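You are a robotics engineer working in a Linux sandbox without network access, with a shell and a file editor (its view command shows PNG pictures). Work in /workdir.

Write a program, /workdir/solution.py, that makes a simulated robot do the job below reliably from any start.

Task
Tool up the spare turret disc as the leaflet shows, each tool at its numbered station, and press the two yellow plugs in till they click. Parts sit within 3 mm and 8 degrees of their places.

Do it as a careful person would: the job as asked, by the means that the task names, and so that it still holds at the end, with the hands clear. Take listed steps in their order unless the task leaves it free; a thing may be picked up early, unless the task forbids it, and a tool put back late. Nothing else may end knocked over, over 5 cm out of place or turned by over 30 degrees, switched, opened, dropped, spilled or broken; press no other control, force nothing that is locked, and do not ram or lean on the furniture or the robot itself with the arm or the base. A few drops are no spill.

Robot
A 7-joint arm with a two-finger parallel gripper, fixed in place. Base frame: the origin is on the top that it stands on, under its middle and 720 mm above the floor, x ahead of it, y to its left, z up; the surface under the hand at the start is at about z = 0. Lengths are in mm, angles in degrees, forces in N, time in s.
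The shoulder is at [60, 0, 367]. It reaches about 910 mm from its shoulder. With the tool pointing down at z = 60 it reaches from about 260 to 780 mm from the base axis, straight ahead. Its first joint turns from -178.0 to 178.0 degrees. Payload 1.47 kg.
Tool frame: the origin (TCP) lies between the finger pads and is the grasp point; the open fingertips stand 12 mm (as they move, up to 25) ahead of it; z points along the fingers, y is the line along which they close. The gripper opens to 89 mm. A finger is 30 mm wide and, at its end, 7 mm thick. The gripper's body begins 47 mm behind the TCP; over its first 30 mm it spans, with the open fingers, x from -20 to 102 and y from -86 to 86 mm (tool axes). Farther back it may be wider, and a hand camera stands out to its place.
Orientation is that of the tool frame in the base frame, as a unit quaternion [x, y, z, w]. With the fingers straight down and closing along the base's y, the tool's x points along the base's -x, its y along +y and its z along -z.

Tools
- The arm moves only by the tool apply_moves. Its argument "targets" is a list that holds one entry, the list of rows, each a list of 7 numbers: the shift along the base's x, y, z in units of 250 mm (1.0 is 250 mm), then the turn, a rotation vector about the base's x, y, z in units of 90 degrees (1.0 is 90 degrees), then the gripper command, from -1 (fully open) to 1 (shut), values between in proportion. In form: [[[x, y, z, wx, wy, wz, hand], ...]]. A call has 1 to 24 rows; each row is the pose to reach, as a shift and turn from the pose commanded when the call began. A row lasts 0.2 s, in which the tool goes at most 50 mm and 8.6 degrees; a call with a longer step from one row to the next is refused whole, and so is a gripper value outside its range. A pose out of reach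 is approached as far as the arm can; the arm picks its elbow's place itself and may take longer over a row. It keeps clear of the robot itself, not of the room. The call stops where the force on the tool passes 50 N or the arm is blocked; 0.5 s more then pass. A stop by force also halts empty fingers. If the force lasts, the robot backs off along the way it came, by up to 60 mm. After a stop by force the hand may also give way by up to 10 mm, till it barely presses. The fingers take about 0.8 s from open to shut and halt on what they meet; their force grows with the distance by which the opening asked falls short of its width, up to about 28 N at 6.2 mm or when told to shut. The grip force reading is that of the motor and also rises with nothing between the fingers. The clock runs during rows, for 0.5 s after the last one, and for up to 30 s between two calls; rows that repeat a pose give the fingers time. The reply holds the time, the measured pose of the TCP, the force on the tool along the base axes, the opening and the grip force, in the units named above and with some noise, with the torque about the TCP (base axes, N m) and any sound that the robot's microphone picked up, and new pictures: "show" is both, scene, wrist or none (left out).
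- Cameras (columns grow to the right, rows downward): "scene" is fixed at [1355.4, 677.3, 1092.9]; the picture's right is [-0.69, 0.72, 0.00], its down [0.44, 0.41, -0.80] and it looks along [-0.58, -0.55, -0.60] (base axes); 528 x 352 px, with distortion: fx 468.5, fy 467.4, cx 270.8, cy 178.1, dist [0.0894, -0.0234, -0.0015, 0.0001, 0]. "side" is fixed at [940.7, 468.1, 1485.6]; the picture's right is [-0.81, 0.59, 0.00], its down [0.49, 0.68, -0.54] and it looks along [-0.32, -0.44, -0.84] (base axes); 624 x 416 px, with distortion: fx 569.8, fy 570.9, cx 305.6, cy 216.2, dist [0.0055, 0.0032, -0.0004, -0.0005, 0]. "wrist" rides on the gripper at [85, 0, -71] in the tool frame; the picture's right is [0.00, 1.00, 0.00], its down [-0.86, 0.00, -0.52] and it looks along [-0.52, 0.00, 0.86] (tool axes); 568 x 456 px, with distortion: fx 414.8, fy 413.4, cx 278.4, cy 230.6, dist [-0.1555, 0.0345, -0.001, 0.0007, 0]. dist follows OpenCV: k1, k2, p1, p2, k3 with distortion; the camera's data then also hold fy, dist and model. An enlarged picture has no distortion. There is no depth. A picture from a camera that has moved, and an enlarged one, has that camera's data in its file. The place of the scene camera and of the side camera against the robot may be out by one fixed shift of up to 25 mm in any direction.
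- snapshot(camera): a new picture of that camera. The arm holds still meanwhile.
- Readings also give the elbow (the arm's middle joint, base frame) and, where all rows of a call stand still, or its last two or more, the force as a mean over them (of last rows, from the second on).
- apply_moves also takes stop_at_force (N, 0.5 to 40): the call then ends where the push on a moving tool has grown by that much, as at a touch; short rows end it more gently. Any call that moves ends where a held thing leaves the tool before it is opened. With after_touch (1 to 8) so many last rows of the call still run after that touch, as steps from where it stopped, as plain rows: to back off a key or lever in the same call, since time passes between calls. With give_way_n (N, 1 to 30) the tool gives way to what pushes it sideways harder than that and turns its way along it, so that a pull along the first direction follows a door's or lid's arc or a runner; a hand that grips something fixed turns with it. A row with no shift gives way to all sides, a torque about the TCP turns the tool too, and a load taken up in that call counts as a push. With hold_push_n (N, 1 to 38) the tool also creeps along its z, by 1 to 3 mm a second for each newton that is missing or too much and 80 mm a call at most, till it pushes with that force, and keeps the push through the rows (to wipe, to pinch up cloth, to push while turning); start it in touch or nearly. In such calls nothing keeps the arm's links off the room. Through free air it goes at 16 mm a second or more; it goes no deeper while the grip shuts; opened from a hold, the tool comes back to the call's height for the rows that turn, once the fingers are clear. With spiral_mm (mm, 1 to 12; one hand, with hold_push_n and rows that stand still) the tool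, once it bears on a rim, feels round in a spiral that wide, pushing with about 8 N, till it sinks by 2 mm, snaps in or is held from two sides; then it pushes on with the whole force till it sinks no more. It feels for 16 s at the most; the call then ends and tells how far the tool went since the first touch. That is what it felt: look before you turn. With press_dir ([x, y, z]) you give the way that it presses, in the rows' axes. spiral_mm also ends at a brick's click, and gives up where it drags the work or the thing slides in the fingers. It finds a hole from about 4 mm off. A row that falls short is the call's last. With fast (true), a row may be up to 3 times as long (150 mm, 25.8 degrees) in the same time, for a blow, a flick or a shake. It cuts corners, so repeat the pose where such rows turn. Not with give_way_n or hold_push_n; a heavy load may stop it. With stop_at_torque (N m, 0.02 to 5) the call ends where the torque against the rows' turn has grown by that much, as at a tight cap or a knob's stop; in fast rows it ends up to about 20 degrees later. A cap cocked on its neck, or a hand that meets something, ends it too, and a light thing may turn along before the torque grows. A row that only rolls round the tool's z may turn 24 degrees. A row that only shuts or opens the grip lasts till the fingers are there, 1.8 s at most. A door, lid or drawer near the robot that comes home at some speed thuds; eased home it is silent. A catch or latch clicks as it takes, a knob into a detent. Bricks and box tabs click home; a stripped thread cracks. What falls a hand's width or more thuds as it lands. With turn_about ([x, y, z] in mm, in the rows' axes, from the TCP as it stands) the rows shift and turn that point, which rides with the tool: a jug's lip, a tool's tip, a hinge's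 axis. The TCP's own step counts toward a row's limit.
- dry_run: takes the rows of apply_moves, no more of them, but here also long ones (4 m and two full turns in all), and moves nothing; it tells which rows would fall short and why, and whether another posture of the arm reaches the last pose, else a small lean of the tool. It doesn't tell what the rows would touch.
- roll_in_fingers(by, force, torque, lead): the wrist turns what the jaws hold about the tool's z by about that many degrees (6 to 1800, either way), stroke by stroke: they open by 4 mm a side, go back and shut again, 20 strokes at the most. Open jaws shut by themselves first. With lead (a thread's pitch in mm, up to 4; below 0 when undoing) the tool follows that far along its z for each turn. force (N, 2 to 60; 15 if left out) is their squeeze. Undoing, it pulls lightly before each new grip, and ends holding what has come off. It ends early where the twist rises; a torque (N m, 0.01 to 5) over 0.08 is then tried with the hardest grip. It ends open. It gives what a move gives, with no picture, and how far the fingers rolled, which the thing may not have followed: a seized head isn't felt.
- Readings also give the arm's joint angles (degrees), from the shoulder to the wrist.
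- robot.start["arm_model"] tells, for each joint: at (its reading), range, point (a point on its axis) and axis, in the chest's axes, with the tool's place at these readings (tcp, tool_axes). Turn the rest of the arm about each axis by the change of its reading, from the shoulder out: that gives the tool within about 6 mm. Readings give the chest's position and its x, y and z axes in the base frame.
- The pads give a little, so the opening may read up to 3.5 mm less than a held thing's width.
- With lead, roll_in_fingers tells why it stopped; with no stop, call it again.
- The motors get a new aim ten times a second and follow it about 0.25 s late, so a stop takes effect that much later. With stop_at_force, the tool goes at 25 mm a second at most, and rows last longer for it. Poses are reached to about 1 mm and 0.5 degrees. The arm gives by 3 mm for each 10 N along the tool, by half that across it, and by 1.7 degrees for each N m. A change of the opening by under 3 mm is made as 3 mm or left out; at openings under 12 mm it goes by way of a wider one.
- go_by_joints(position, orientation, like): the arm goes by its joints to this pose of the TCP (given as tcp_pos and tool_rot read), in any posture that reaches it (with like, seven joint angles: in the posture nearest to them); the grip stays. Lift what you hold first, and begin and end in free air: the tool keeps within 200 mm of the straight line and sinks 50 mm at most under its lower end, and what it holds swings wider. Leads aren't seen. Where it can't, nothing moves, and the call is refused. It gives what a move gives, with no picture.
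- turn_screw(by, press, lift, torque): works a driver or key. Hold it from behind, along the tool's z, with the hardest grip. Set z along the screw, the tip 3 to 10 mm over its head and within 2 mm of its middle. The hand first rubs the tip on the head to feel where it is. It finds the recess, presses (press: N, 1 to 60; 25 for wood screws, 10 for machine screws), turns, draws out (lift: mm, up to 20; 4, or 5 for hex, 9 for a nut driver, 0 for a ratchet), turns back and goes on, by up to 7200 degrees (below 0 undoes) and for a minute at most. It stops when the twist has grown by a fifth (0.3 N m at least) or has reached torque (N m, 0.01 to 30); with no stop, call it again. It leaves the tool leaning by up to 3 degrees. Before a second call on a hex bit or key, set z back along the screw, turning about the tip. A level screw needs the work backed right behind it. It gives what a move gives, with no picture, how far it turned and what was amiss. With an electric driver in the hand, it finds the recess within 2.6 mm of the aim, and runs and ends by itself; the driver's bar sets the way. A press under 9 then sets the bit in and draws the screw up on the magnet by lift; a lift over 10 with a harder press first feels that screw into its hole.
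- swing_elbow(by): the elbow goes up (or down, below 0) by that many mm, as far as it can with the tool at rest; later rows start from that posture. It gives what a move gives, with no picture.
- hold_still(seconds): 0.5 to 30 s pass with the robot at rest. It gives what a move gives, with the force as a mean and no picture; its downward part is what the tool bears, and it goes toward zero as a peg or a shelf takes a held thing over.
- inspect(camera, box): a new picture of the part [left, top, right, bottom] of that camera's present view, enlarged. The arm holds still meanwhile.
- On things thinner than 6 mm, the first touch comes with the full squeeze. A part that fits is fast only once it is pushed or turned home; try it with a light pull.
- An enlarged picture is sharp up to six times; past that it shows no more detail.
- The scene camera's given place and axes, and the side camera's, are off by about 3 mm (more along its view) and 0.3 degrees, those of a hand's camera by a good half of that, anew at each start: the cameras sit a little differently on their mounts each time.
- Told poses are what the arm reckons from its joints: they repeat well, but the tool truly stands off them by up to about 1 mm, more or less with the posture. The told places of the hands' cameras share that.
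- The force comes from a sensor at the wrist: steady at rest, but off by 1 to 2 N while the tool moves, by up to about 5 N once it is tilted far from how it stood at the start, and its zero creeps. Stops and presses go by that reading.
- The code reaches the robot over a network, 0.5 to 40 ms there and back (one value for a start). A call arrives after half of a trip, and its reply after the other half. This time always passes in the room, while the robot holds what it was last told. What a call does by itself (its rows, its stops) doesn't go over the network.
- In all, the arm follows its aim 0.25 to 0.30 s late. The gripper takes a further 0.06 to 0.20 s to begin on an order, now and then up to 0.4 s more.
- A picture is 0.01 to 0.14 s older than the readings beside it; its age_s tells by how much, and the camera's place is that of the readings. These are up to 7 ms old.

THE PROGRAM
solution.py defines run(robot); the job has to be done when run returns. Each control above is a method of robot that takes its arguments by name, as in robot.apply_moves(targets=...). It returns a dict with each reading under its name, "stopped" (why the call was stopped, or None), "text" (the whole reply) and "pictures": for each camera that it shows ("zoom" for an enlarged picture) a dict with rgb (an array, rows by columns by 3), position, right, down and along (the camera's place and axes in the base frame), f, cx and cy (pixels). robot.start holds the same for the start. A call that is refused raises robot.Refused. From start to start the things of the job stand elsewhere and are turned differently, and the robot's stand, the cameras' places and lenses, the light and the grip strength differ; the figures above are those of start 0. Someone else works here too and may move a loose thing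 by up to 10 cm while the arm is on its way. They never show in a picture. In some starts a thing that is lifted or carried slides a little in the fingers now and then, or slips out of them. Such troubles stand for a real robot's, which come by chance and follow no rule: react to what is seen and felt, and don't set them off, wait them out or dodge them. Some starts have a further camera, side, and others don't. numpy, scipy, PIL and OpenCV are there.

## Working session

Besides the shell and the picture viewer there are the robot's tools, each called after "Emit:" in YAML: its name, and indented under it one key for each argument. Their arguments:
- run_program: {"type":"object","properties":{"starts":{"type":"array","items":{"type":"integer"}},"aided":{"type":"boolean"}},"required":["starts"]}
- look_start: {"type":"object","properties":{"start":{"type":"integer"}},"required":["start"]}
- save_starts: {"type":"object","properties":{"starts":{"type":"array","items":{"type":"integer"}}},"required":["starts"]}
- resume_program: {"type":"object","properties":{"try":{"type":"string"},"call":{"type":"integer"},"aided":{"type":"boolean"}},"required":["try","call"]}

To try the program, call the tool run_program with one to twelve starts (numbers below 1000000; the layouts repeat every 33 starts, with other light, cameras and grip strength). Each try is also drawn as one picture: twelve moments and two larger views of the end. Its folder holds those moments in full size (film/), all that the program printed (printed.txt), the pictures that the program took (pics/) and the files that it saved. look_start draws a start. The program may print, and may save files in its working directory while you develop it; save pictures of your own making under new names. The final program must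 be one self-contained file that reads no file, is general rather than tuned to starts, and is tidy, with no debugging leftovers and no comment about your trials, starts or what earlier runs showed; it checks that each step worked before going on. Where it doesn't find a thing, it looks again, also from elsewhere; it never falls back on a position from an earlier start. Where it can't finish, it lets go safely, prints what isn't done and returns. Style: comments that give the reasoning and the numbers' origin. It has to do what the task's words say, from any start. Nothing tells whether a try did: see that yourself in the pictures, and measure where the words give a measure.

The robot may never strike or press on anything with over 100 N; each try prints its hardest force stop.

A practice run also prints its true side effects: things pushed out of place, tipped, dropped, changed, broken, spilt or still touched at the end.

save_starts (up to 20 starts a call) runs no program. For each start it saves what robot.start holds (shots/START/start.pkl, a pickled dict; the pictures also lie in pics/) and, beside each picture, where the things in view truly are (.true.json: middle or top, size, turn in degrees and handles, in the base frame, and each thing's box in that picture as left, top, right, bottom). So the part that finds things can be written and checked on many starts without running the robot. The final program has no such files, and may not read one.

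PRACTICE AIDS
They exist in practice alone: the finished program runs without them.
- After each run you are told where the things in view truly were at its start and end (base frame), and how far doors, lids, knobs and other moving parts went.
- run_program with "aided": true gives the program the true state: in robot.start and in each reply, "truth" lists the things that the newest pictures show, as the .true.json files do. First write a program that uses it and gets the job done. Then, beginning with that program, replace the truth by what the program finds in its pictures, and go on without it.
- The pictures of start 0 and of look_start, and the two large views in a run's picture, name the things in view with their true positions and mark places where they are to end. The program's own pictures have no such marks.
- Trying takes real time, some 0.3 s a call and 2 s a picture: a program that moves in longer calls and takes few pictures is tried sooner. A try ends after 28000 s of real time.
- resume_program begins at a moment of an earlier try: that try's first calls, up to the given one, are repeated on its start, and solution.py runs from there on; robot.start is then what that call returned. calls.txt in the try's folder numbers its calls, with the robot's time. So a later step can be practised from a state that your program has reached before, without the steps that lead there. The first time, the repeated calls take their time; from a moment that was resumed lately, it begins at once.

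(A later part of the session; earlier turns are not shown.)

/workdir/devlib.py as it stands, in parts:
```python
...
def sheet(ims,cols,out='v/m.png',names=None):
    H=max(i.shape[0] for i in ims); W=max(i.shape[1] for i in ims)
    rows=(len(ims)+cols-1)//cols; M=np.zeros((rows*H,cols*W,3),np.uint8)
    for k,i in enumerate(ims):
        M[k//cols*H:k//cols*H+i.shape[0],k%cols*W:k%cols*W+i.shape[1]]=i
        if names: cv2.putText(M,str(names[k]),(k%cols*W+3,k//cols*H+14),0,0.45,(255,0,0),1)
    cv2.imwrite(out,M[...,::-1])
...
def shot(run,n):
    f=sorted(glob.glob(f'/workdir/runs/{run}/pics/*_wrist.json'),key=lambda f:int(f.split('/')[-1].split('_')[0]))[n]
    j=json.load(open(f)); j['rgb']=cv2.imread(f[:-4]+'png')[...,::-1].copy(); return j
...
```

Emit:
run_program:
  starts: [100,101,102,103,104,105,106,107,108,109,110]
  aided: false

```text
start 100: the program ran to its end; ended at 698 s after 405 calls; force stops 0; side effects: none; picture: runs/037_start100/film.png
truly, at the start (base frame, mm): round tool holder middle [324.0, -60.0, 32.0], turned 57.0 degrees; brass reducing sleeve middle [-33.0, -346.0, 19.0], turned 132.0 degrees; spot drill middle [7.0, -236.0, 45.0], turned 180.0 degrees; round tool holder middle [523.0, 14.0, 32.0], turned -162.0 degrees; brass reducing sleeve middle [121.0, -311.0, 19.0], turned -4.0 degrees; twist drill middle [119.0, -236.0, 66.0], turned 180.0 degrees; round tool holder middle [405.0, -35.0, 32.0], turned -30.0 degrees; brass reducing sleeve middle [7.0, -164.0, 25.0], turned 180.0 degrees; countersink middle [81.0, -439.0, 44.0], turned 170.0 degrees; round tool holder middle [727.0, 38.0, 32.0], turned -83.0 degrees; brass reducing sleeve middle [-116.0, -168.0, 19.0], turned 136.0 degrees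; thread tap middle [63.0, -236.0, 56.0], turned 180.0 degrees; square turning holder middle [542.0, -99.0, 33.0], turned -157.0 degrees; square turning holder middle [506.0, -446.0, 33.0], turned 169.0 degrees; yellow blanking plug middle [618.0, -240.0, 39.0], turned 180.0 degrees; yellow blanking plug middle [684.0, -240.0, 39.0], turned 180.0 degrees
truly, at the end (base frame, mm): round tool holder middle [210.0, -230.0, 52.0], turned 45.0 degrees; brass reducing sleeve middle [299.0, -320.0, 77.0], turned 180.0 degrees; spot drill middle [299.0, -140.0, 96.0], turned -95.0 degrees; round tool holder middle [300.0, -140.0, 52.0], turned 165.0 degrees; brass reducing sleeve middle [299.0, -140.0, 77.0], turned 63.0 degrees; twist drill middle [209.0, -229.0, 117.0], turned -165.0 degrees; round tool holder middle [300.0, -320.0, 52.0], turned -54.0 degrees; brass reducing sleeve middle [209.0, -230.0, 77.0], turned -141.0 degrees; countersink middle [299.0, -319.0, 100.0], turned -159.0 degrees; round tool holder middle [390.0, -230.0, 52.0], turned -154.0 degrees; brass reducing sleeve middle [389.0, -230.0, 77.0], turned -151.0 degrees; thread tap middle [389.0, -230.0, 107.0], turned -75.0 degrees; square turning holder middle [374.0, -305.0, 53.0], turned -45.0 degrees; square turning holder middle [225.0, -156.0, 53.0], turned 136.0 degrees; yellow blanking plug middle [236.0, -294.0, 53.0], turned 143.0 degrees; yellow blanking plug middle [364.0, -167.0, 53.0], turned 168.0 degrees
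The disc is tooled up.

start 101: the program ran to its end; ended at 796 s after 451 calls; force stops 0; side effects: none; picture: runs/037_start101/film.png
truly, at the start (base frame, mm): round tool holder middle [553.0, -141.0, 32.0], turned -27.0 degrees; brass reducing sleeve middle [310.0, -94.0, 19.0], turned -138.0 degrees; round tool holder middle [247.0, -131.0, 32.0], turned -147.0 degrees; brass reducing sleeve middle [144.0, -429.0, 19.0], turned 73.0 degrees; twist drill middle [69.0, -286.0, 66.0], turned 180.0 degrees; round tool holder middle [647.0, -384.0, 32.0], turned -4.0 degrees; brass reducing sleeve middle [-43.0, -214.0, 25.0], turned 180.0 degrees; countersink middle [43.0, -398.0, 44.0], turned 41.0 degrees; round tool holder middle [634.0, -210.0, 38.0], turned 180.0 degrees; brass reducing sleeve middle [47.0, -451.0, 19.0], turned 44.0 degrees; thread tap middle [13.0, -286.0, 56.0], turned 180.0 degrees; square turning holder middle [410.0, -104.0, 35.0], turned -49.0 degrees; square turning holder middle [453.0, -381.0, 18.0], turned 22.0 degrees; yellow blanking plug middle [568.0, -290.0, 39.0], turned 180.0 degrees; yellow blanking plug middle [634.0, -290.0, 39.0], turned 180.0 degrees; leaflet middle [429.0, -604.0, 133.0], turned -175.0 degrees
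truly, at the end (base frame, mm): round tool holder middle [250.0, -370.0, 52.0], turned -42.0 degrees; brass reducing sleeve middle [249.0, -190.0, 77.0], turned -153.0 degrees; spot drill middle [249.0, -190.0, 96.0], turned -91.0 degrees; round tool holder middle [160.0, -280.0, 52.0], turned -139.0 degrees; brass reducing sleeve middle [249.0, -370.0, 77.0], turned 101.0 degrees; twist drill middle [159.0, -279.0, 117.0], turned -165.0 degrees; round tool holder middle [250.0, -190.0, 52.0], turned -63.0 degrees; brass reducing sleeve middle [159.0, -279.0, 77.0], turned -138.0 degrees; countersink middle [249.0, -370.0, 100.0], turned 73.0 degrees; round tool holder middle [340.0, -280.0, 52.0], turned 135.0 degrees; brass reducing sleeve middle [340.0, -280.0, 77.0], turned 92.0 degrees; thread tap middle [339.0, -280.0, 107.0], turned -81.0 degrees; square turning holder middle [176.0, -206.0, 53.0], turned 135.0 degrees; square turning holder middle [324.0, -354.0, 53.0], turned -45.0 degrees; yellow blanking plug middle [186.0, -344.0, 53.0], turned 138.0 degrees; yellow blanking plug middle [314.0, -216.0, 53.0], turned 162.0 degrees
The disc is tooled up.

start 102: the program ran to its end; ended at 852 s after 480 calls; force stops 0; side effects: none; picture: runs/037_start102/film.png
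truly, at the start (base frame, mm): round tool holder middle [463.0, -406.0, 32.0], turned 103.0 degrees; brass reducing sleeve middle [-139.0, -377.0, 19.0], turned 30.0 degrees; spot drill middle [-93.0, -286.0, 45.0], turned 180.0 degrees; round tool holder middle [358.0, -448.0, 32.0], turned 156.0 degrees; brass reducing sleeve middle [36.0, -353.0, 19.0], turned -119.0 degrees; twist drill middle [19.0, -286.0, 66.0], turned 180.0 degrees; round tool holder middle [450.0, -67.0, 32.0], turned -163.0 degrees; brass reducing sleeve middle [-253.0, -224.0, 19.0], turned -162.0 degrees; countersink middle [-115.0, -452.0, 44.0], turned -107.0 degrees; round tool holder middle [284.0, -99.0, 32.0], turned -156.0 degrees; brass reducing sleeve middle [-149.0, -214.0, 25.0], turned 180.0 degrees; thread tap middle [-37.0, -286.0, 56.0], turned 180.0 degrees; square turning holder middle [635.0, -110.0, 33.0], turned -23.0 degrees; square turning holder middle [227.0, -124.0, 33.0], turned -90.0 degrees; yellow blanking plug middle [518.0, -290.0, 39.0], turned 180.0 degrees; yellow blanking plug middle [584.0, -290.0, 39.0], turned 180.0 degrees
truly, at the end (base frame, mm): round tool holder middle [200.0, -370.0, 52.0], turned 61.0 degrees; brass reducing sleeve middle [200.0, -190.0, 77.0], turned 90.0 degrees; spot drill middle [200.0, -190.0, 96.0], turned -120.0 degrees; round tool holder middle [110.0, -280.0, 52.0], turned 126.0 degrees; brass reducing sleeve middle [200.0, -370.0, 77.0], turned -74.0 degrees; twist drill middle [110.0, -280.0, 117.0], turned -163.0 degrees; round tool holder middle [200.0, -190.0, 52.0], turned -121.0 degrees; brass reducing sleeve middle [290.0, -280.0, 77.0], turned -70.0 degrees; countersink middle [200.0, -370.0, 100.0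], turned -76.0 degrees; round tool holder middle [290.0, -280.0, 52.0], turned -130.0 degrees; brass reducing sleeve middle [110.0, -280.0, 77.0], turned -119.0 degrees; thread tap middle [289.0, -280.0, 107.0], turned -78.0 degrees; square turning holder middle [126.0, -206.0, 53.0], turned 134.0 degrees; square turning holder middle [274.0, -354.0, 53.0], turned -45.0 degrees; yellow blanking plug middle [136.0, -344.0, 53.0], turned 135.0 degrees; yellow blanking plug middle [264.0, -217.0, 53.0], turned 168.0 degrees
The disc is tooled up.

start 103: the program ran to its end; ended at 738 s after 430 calls; force stops 0; side effects: none; picture: runs/037_start103/film.png
truly, at the start (base frame, mm): round tool holder middle [613.0, -83.0, 32.0], turned -121.0 degrees; brass reducing sleeve middle [308.0, -91.0, 19.0], turned -1.0 degrees; spot drill middle [-93.0, -286.0, 45.0], turned 180.0 degrees; round tool holder middle [685.0, -299.0, 32.0], turned -161.0 degrees; brass reducing sleeve middle [-73.0, -332.0, 19.0], turned -61.0 degrees; twist drill middle [19.0, -286.0, 66.0], turned 180.0 degrees; round tool holder middle [479.0, -51.0, 32.0], turned -62.0 degrees; brass reducing sleeve middle [-139.0, -329.0, 19.0], turned -144.0 degrees; countersink middle [-192.0, -397.0, 44.0], turned -175.0 degrees; round tool holder middle [480.0, -10.0, 32.0], turned -65.0 degrees; brass reducing sleeve middle [48.0, -380.0, 19.0], turned -95.0 degrees; thread tap middle [-37.0, -286.0, 56.0], turned 180.0 degrees; square turning holder middle [303.0, -371.0, 41.0], turned 123.0 degrees; square turning holder middle [403.0, -370.0, 33.0], turned -141.0 degrees; yellow blanking plug middle [518.0, -290.0, 39.0], turned 180.0 degrees; yellow blanking plug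 middle [584.0, -290.0, 39.0], turned 180.0 degrees
truly, at the end (base frame, mm): round tool holder middle [200.0, -370.0, 52.0], turned 165.0 degrees; brass reducing sleeve middle [200.0, -370.0, 77.0], turned -61.0 degrees; spot drill middle [199.0, -191.0, 96.0], turned -126.0 degrees; round tool holder middle [200.0, -190.0, 52.0], turned -121.0 degrees; brass reducing sleeve middle [111.0, -280.0, 77.0], turned -53.0 degrees; twist drill middle [111.0, -280.0, 117.0], turned -151.0 degrees; round tool holder middle [110.0, -280.0, 52.0], turned -22.0 degrees; brass reducing sleeve middle [290.0, -280.0, 77.0], turned -99.0 degrees; countersink middle [201.0, -370.0, 100.0], turned -129.0 degrees; round tool holder middle [290.0, -280.0, 52.0], turned 167.0 degrees; brass reducing sleeve middle [200.0, -191.0, 77.0], turned -64.0 degrees; thread tap middle [290.0, -280.0, 107.0], turned -85.0 degrees; square turning holder middle [274.0, -355.0, 53.0], turned -45.0 degrees; square turning holder middle [125.0, -206.0, 53.0], turned 135.0 degrees; yellow blanking plug middle [136.0, -344.0, 53.0], turned 144.0 degrees; yellow blanking plug middle [264.0, -216.0, 53.0], turned 168.0 degrees
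The disc is tooled up.

start 104: the program ran to its end; ended at 702 s after 407 calls; force stops 0; side effects: none; picture: runs/037_start104/film.png
truly, at the start (base frame, mm): round tool holder middle [304.0, 237.0, 32.0], turned 83.0 degrees; brass reducing sleeve middle [306.0, -208.0, 19.0], turned 121.0 degrees; spot drill middle [207.0, -127.0, 45.0], turned -135.0 degrees; round tool holder middle [732.0, 252.0, 32.0], turned -107.0 degrees; twist drill middle [286.0, -47.0, 66.0], turned -135.0 degrees; round tool holder middle [807.0, 359.0, 32.0], turned 58.0 degrees; countersink middle [168.0, -166.0, 49.0], turned -135.0 degrees; round tool holder middle [566.0, 528.0, 32.0], turned 61.0 degrees; brass reducing sleeve middle [456.0, -117.0, 19.0], turned -104.0 degrees; thread tap middle [247.0, -87.0, 56.0], turned -135.0 degrees; square turning holder middle [411.0, 315.0, 14.0], turned 115.0 degrees; square turning holder middle [676.0, 119.0, 33.0], turned 30.0 degrees; yellow blanking plug middle [642.0, 303.0, 39.0], turned -135.0 degrees; yellow blanking plug middle [689.0, 349.0, 39.0], turned -135.0 degrees; leaflet middle [784.0, -31.0, 133.0], turned -133.0 degrees
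truly, at the end (base frame, mm): round tool holder middle [474.0, 21.0, 52.0], turned 58.0 degrees; brass reducing sleeve middle [346.0, 148.0, 77.0], turned -164.0 degrees; spot drill middle [346.0, 148.0, 96.0], turned -43.0 degrees; round tool holder middle [347.0, 21.0, 52.0], turned -148.0 degrees; brass reducing sleeve middle [473.0, 148.0, 77.0], turned 78.0 degrees; twist drill middle [346.0, 22.0, 117.0], turned -128.0 degrees; round tool holder middle [346.0, 148.0, 52.0], turned -96.0 degrees; brass reducing sleeve middle [346.0, 22.0, 77.0], turned 90.0 degrees; countersink middle [473.0, 21.0, 100.0], turned -83.0 degrees; round tool holder middle [474.0, 149.0, 52.0], turned 68.0 degrees; brass reducing sleeve middle [473.0, 21.0, 77.0], turned -91.0 degrees; thread tap middle [473.0, 148.0, 107.0], turned -45.0 degrees; square turning holder middle [515.0, 85.0, 53.0], turned 0.0 degrees; square turning holder middle [305.0, 85.0, 53.0], turned -180.0 degrees; yellow blanking plug middle [410.0, -5.0, 53.0], turned -161.0 degrees; yellow blanking plug middle [410.0, 175.0, 53.0], turned -139.0 degrees
The disc is tooled up.

start 105: the program ran to its end; ended at 772 s after 431 calls; force stops 0; side effects: none; picture: runs/037_start105/film.png
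truly, at the start (base frame, mm): round tool holder middle [309.0, -418.0, 32.0], turned 123.0 degrees; brass reducing sleeve middle [-84.0, -277.0, 19.0], turned -133.0 degrees; spot drill middle [-93.0, -236.0, 45.0], turned 180.0 degrees; round tool holder middle [435.0, 21.0, 32.0], turned -109.0 degrees; brass reducing sleeve middle [-218.0, -257.0, 19.0], turned -119.0 degrees; twist drill middle [19.0, -236.0, 66.0], turned 180.0 degrees; round tool holder middle [676.0, -257.0, 32.0], turned 78.0 degrees; brass reducing sleeve middle [-93.0, -164.0, 25.0], turned 180.0 degrees; countersink middle [-130.0, -365.0, 44.0], turned 152.0 degrees; round tool holder middle [575.0, -54.0, 32.0], turned 17.0 degrees; brass reducing sleeve middle [21.0, -318.0, 19.0], turned 70.0 degrees; thread tap middle [-37.0, -236.0, 56.0], turned 180.0 degrees; square turning holder middle [684.0, -138.0, 33.0], turned 53.0 degrees; square turning holder middle [337.0, -305.0, 33.0], turned 58.0 degrees; yellow blanking plug middle [518.0, -240.0, 39.0], turned 180.0 degrees; yellow blanking plug middle [584.0, -240.0, 39.0], turned 180.0 degrees
truly, at the end (base frame, mm): round tool holder middle [200.0, -320.0, 52.0], turned 90.0 degrees; brass reducing sleeve middle [109.0, -230.0, 77.0], turned -109.0 degrees; spot drill middle [199.0, -140.0, 96.0], turned -108.0 degrees; round tool holder middle [200.0, -140.0, 52.0], turned -130.0 degrees; brass reducing sleeve middle [199.0, -140.0, 77.0], turned -42.0 degrees; twist drill middle [109.0, -230.0, 117.0], turned -155.0 degrees; round tool holder middle [110.0, -230.0, 52.0], turned 99.0 degrees; brass reducing sleeve middle [289.0, -231.0, 77.0], turned -121.0 degrees; countersink middle [199.0, -320.0, 100.0], turned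 -149.0 degrees; round tool holder middle [290.0, -230.0, 52.0], turned -30.0 degrees; brass reducing sleeve middle [199.0, -320.0, 77.0], turned 113.0 degrees; thread tap middle [289.0, -231.0, 107.0], turned -90.0 degrees; square turning holder middle [274.0, -305.0, 53.0], turned -45.0 degrees; square turning holder middle [126.0, -156.0, 53.0], turned 135.0 degrees; yellow blanking plug middle [136.0, -294.0, 53.0], turned 129.0 degrees; yellow blanking plug middle [264.0, -166.0, 53.0], turned 160.0 degrees
The disc is tooled up.

start 106: the program ran to its end; ended at 682 s after 389 calls; force stops 0; side effects: none; picture: runs/037_start106/film.png
truly, at the start (base frame, mm): round tool holder middle [471.0, -103.0, 32.0], turned 82.0 degrees; brass reducing sleeve middle [-60.0, -367.0, 19.0], turned -105.0 degrees; spot drill middle [7.0, -286.0, 45.0], turned 180.0 degrees; round tool holder middle [499.0, -494.0, 32.0], turned 84.0 degrees; brass reducing sleeve middle [36.0, -384.0, 19.0], turned -1.0 degrees; twist drill middle [119.0, -286.0, 66.0], turned 180.0 degrees; round tool holder middle [424.0, -461.0, 32.0], turned 62.0 degrees; brass reducing sleeve middle [264.0, -97.0, 19.0], turned 10.0 degrees; round tool holder middle [762.0, -184.0, 32.0], turned 107.0 degrees; thread tap middle [63.0, -286.0, 56.0], turned 180.0 degrees; square turning holder middle [639.0, -55.0, 33.0], turned 24.0 degrees; square turning holder middle [657.0, -483.0, 33.0], turned -108.0 degrees; yellow blanking plug middle [618.0, -290.0, 39.0], turned 180.0 degrees; yellow blanking plug middle [684.0, -290.0, 39.0], turned 180.0 degrees; leaflet middle [401.0, -655.0, 133.0], turned 178.0 degrees
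truly, at the end (base frame, mm): round tool holder middle [300.0, -370.0, 52.0], turned 74.0 degrees; brass reducing sleeve middle [390.0, -280.0, 77.0], turned -44.0 degrees; spot drill middle [300.0, -189.0, 96.0], turned -104.0 degrees; round tool holder middle [210.0, -280.0, 52.0], turned 70.0 degrees; brass reducing sleeve middle [300.0, -189.0, 77.0], turned 57.0 degrees; twist drill middle [210.0, -280.0, 117.0], turned -161.0 degrees; round tool holder middle [300.0, -190.0, 52.0], turned 84.0 degrees; brass reducing sleeve middle [300.0, -370.0, 77.0], turned -25.0 degrees; countersink middle [300.0, -370.0, 100.0], turned -63.0 degrees; round tool holder middle [390.0, -280.0, 52.0], turned 46.0 degrees; brass reducing sleeve middle [210.0, -280.0, 77.0], turned -123.0 degrees; thread tap middle [389.0, -280.0, 107.0], turned 176.0 degrees; square turning holder middle [226.0, -206.0, 53.0], turned 135.0 degrees; square turning holder middle [374.0, -354.0, 53.0], turned -45.0 degrees; yellow blanking plug middle [236.0, -344.0, 53.0], turned 150.0 degrees; yellow blanking plug middle [364.0, -217.0, 53.0], turned 173.0 degrees
The disc is tooled up.

start 107: the program ran to its end; ended at 818 s after 454 calls; force stops 0; side effects: none; picture: runs/037_start107/film.png
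truly, at the start (base frame, mm): round tool holder middle [526.0, -49.0, 32.0], turned -9.0 degrees; brass reducing sleeve middle [57.0, -366.0, 19.0], turned 62.0 degrees; spot drill middle [7.0, -286.0, 45.0], turned 180.0 degrees; round tool holder middle [610.0, -87.0, 32.0], turned 124.0 degrees; brass reducing sleeve middle [63.0, -214.0, 25.0], turned 180.0 degrees; twist drill middle [119.0, -286.0, 66.0], turned 180.0 degrees; round tool holder middle [692.0, -71.0, 32.0], turned 54.0 degrees; brass reducing sleeve middle [280.0, -140.0, 19.0], turned -125.0 degrees; countersink middle [-119.0, -290.0, 44.0], turned -54.0 degrees; round tool holder middle [368.0, -435.0, 32.0], turned 9.0 degrees; brass reducing sleeve middle [-86.0, -381.0, 19.0], turned 60.0 degrees; thread tap middle [63.0, -286.0, 56.0], turned 180.0 degrees; square turning holder middle [519.0, -400.0, 33.0], turned -65.0 degrees; square turning holder middle [420.0, -142.0, 18.0], turned -166.0 degrees; yellow blanking plug middle [618.0, -290.0, 39.0], turned 180.0 degrees; yellow blanking plug middle [684.0, -290.0, 39.0], turned 180.0 degrees
truly, at the end (base frame, mm): round tool holder middle [210.0, -280.0, 52.0], turned 106.0 degrees; brass reducing sleeve middle [299.0, -370.0, 77.0], turned 96.0 degrees; spot drill middle [299.0, -190.0, 96.0], turned -105.0 degrees; round tool holder middle [300.0, -190.0, 52.0], turned 109.0 degrees; brass reducing sleeve middle [210.0, -281.0, 77.0], turned -164.0 degrees; twist drill middle [210.0, -281.0, 117.0], turned -158.0 degrees; round tool holder middle [390.0, -280.0, 52.0], turned -6.0 degrees; brass reducing sleeve middle [389.0, -280.0, 77.0], turned -83.0 degrees; countersink middle [299.0, -370.0, 100.0], turned 7.0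 degrees; round tool holder middle [300.0, -370.0, 52.0], turned 31.0 degrees; brass reducing sleeve middle [300.0, -190.0, 77.0], turned 124.0 degrees; thread tap middle [389.0, -280.0, 107.0], turned -90.0 degrees; square turning holder middle [226.0, -206.0, 53.0], turned 135.0 degrees; square turning holder middle [374.0, -355.0, 53.0], turned -46.0 degrees; yellow blanking plug middle [236.0, -344.0, 53.0], turned 146.0 degrees; yellow blanking plug middle [364.0, -216.0, 53.0], turned 171.0 degrees
round holder at station 3: the round holder slipped out of the fingers
The disc is tooled up.

start 108: the program ran to its end; ended at 786 s after 451 calls; force stops 0; side effects: none; picture: runs/037_start108/film.png
truly, at the start (base frame, mm): round tool holder middle [383.0, 359.0, 32.0], turned -92.0 degrees; brass reducing sleeve middle [529.0, -105.0, 19.0], turned 15.0 degrees; spot drill middle [207.0, -127.0, 45.0], turned -135.0 degrees; round tool holder middle [702.0, 155.0, 32.0], turned -119.0 degrees; brass reducing sleeve middle [103.0, -258.0, 19.0], turned -109.0 degrees; twist drill middle [286.0, -47.0, 66.0], turned -135.0 degrees; round tool holder middle [528.0, 534.0, 32.0], turned 58.0 degrees; brass reducing sleeve middle [245.0, -284.0, 19.0], turned 34.0 degrees; countersink middle [323.0, -245.0, 44.0], turned 36.0 degrees; round tool holder middle [423.0, 389.0, 32.0], turned -82.0 degrees; brass reducing sleeve middle [371.0, -129.0, 19.0], turned 42.0 degrees; thread tap middle [247.0, -87.0, 56.0], turned -135.0 degrees; square turning holder middle [603.0, -16.0, 33.0], turned 15.0 degrees; square turning holder middle [777.0, 377.0, 33.0], turned 15.0 degrees; yellow blanking plug middle [642.0, 303.0, 39.0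], turned -135.0 degrees; yellow blanking plug middle [689.0, 349.0, 39.0], turned -135.0 degrees
truly, at the end (base frame, mm): round tool holder middle [346.0, 22.0, 52.0], turned -141.0 degrees; brass reducing sleeve middle [346.0, 22.0, 77.0], turned 25.0 degrees; spot drill middle [346.0, 149.0, 96.0], turned -42.0 degrees; round tool holder middle [473.0, 149.0, 52.0], turned 134.0 degrees; brass reducing sleeve middle [473.0, 149.0, 77.0], turned -18.0 degrees; twist drill middle [346.0, 22.0, 117.0], turned -124.0 degrees; round tool holder middle [474.0, 22.0, 52.0], turned 25.0 degrees; brass reducing sleeve middle [473.0, 22.0, 77.0], turned 89.0 degrees; countersink middle [473.0, 22.0, 100.0], turned 81.0 degrees; round tool holder middle [346.0, 149.0, 52.0], turned -98.0 degrees; brass reducing sleeve middle [346.0, 149.0, 77.0], turned 106.0 degrees; thread tap middle [473.0, 149.0, 107.0], turned -44.0 degrees; square turning holder middle [305.0, 85.0, 53.0], turned 180.0 degrees; square turning holder middle [515.0, 85.0, 53.0], turned 1.0 degrees; yellow blanking plug middle [410.0, 175.0, 53.0], turned -136.0 degrees; yellow blanking plug middle [410.0, -5.0, 53.0], turned -166.0 degrees
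The disc is tooled up.

start 109: the program ran to its end; ended at 715 s after 422 calls; force stops 0; side effects: none; picture: runs/037_start109/film.png
truly, at the start (base frame, mm): round tool holder middle [765.0, -273.0, 32.0], turned -93.0 degrees; brass reducing sleeve middle [69.0, -214.0, 25.0], turned 180.0 degrees; spot drill middle [-43.0, -286.0, 45.0], turned 180.0 degrees; round tool holder middle [400.0, -63.0, 32.0], turned 132.0 degrees; brass reducing sleeve middle [122.0, -436.0, 19.0], turned 104.0 degrees; twist drill middle [69.0, -286.0, 66.0], turned 180.0 degrees; round tool holder middle [287.0, -72.0, 32.0], turned 118.0 degrees; brass reducing sleeve middle [329.0, -132.0, 19.0], turned -73.0 degrees; round tool holder middle [545.0, -443.0, 32.0], turned 130.0 degrees; brass reducing sleeve middle [-58.0, -413.0, 19.0], turned 178.0 degrees; thread tap middle [13.0, -286.0, 56.0], turned 180.0 degrees; square turning holder middle [458.0, -385.0, 18.0], turned -149.0 degrees; square turning holder middle [625.0, -132.0, 33.0], turned 60.0 degrees; yellow blanking plug middle [568.0, -290.0, 39.0], turned 180.0 degrees; yellow blanking plug middle [634.0, -290.0, 39.0], turned 180.0 degrees
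truly, at the end (base frame, mm): round tool holder middle [250.0, -190.0, 52.0], turned 56.0 degrees; brass reducing sleeve middle [250.0, -189.0, 77.0], turned 176.0 degrees; spot drill middle [249.0, -189.0, 96.0], turned -97.0 degrees; round tool holder middle [250.0, -370.0, 52.0], turned 55.0 degrees; brass reducing sleeve middle [250.0, -369.0, 77.0], turned 123.0 degrees; twist drill middle [160.0, -279.0, 117.0], turned -168.0 degrees; round tool holder middle [160.0, -280.0, 52.0], turned 66.0 degrees; brass reducing sleeve middle [340.0, -280.0, 77.0], turned -139.0 degrees; countersink middle [250.0, -369.0, 100.0], turned -138.0 degrees; round tool holder middle [340.0, -280.0, 52.0], turned 108.0 degrees; brass reducing sleeve middle [160.0, -279.0, 77.0], turned -141.0 degrees; thread tap middle [340.0, -280.0, 107.0], turned -76.0 degrees; square turning holder middle [324.0, -355.0, 53.0], turned -44.0 degrees; square turning holder middle [176.0, -206.0, 53.0], turned 135.0 degrees; yellow blanking plug middle [186.0, -344.0, 53.0], turned 141.0 degrees; yellow blanking plug middle [314.0, -216.0, 53.0], turned 161.0 degrees
sleeve at station 1: the fingers did not get hold of the sleeve
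The disc is tooled up.

start 110: the program ran to its end; ended at 677 s after 395 calls; force stops 0; side effects: none; picture: runs/037_start110/film.png
truly, at the start (base frame, mm): round tool holder middle [540.0, -102.0, 32.0], turned -20.0 degrees; brass reducing sleeve middle [113.0, -283.0, 19.0], turned -45.0 degrees; spot drill middle [57.0, -236.0, 45.0], turned 180.0 degrees; round tool holder middle [492.0, -14.0, 32.0], turned -132.0 degrees; brass reducing sleeve middle [266.0, -60.0, 19.0], turned -90.0 degrees; twist drill middle [169.0, -236.0, 66.0], turned 180.0 degrees; round tool holder middle [592.0, -416.0, 32.0], turned -57.0 degrees; brass reducing sleeve middle [44.0, -402.0, 19.0], turned 144.0 degrees; countersink middle [254.0, -393.0, 44.0], turned -35.0 degrees; round tool holder middle [518.0, -332.0, 32.0], turned -84.0 degrees; brass reducing sleeve middle [-33.0, -416.0, 19.0], turned -157.0 degrees; thread tap middle [113.0, -236.0, 56.0], turned 180.0 degrees; square turning holder middle [335.0, -75.0, 33.0], turned -101.0 degrees; square turning holder middle [753.0, -62.0, 33.0], turned 92.0 degrees; yellow blanking plug middle [668.0, -240.0, 39.0], turned 180.0 degrees; yellow blanking plug middle [734.0, -240.0, 39.0], turned 180.0 degrees
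truly, at the end (base frame, mm): round tool holder middle [440.0, -230.0, 52.0], turned 8.0 degrees; brass reducing sleeve middle [260.0, -230.0, 77.0], turned 0.0 degrees; spot drill middle [349.0, -140.0, 96.0], turned -90.0 degrees; round tool holder middle [350.0, -320.0, 52.0], turned -160.0 degrees; brass reducing sleeve middle [350.0, -321.0, 77.0], turned -121.0 degrees; twist drill middle [260.0, -230.0, 117.0], turned -158.0 degrees; round tool holder middle [260.0, -230.0, 52.0], turned -73.0 degrees; brass reducing sleeve middle [440.0, -230.0, 77.0], turned -156.0 degrees; countersink middle [349.0, -320.0, 100.0], turned -16.0 degrees; round tool holder middle [350.0, -140.0, 52.0], turned -72.0 degrees; brass reducing sleeve middle [349.0, -140.0, 77.0], turned -72.0 degrees; thread tap middle [439.0, -231.0, 107.0], turned -74.0 degrees; square turning holder middle [424.0, -305.0, 53.0], turned -45.0 degrees; square turning holder middle [276.0, -156.0, 53.0], turned 135.0 degrees; yellow blanking plug middle [286.0, -294.0, 53.0], turned 150.0 degrees; yellow blanking plug middle [414.0, -167.0, 53.0], turned 167.0 degrees
The disc is tooled up.
```

```bash
cd /workdir && cp solution.py solution_final_037.py && cat > ends.py <<'E'
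from devlib import *
run=sys.argv[1]; ims=[]; names=[]
for d in sorted(glob.glob(f'runs/{run}_*'))[int(sys.argv[2]):int(sys.argv[3])]:
    r=d.split('/')[1]
    for n in (-3,-1):
        ims.append(shot(r,n)['rgb'][:380,60:520]); names.append(r[4:])
sheet(ims,4,names=names)
E
python3 ends.py 037 0 6 && cp v/m.png v/m1.png && python3 ends.py 037 6 12
```

```text
(no output)
```

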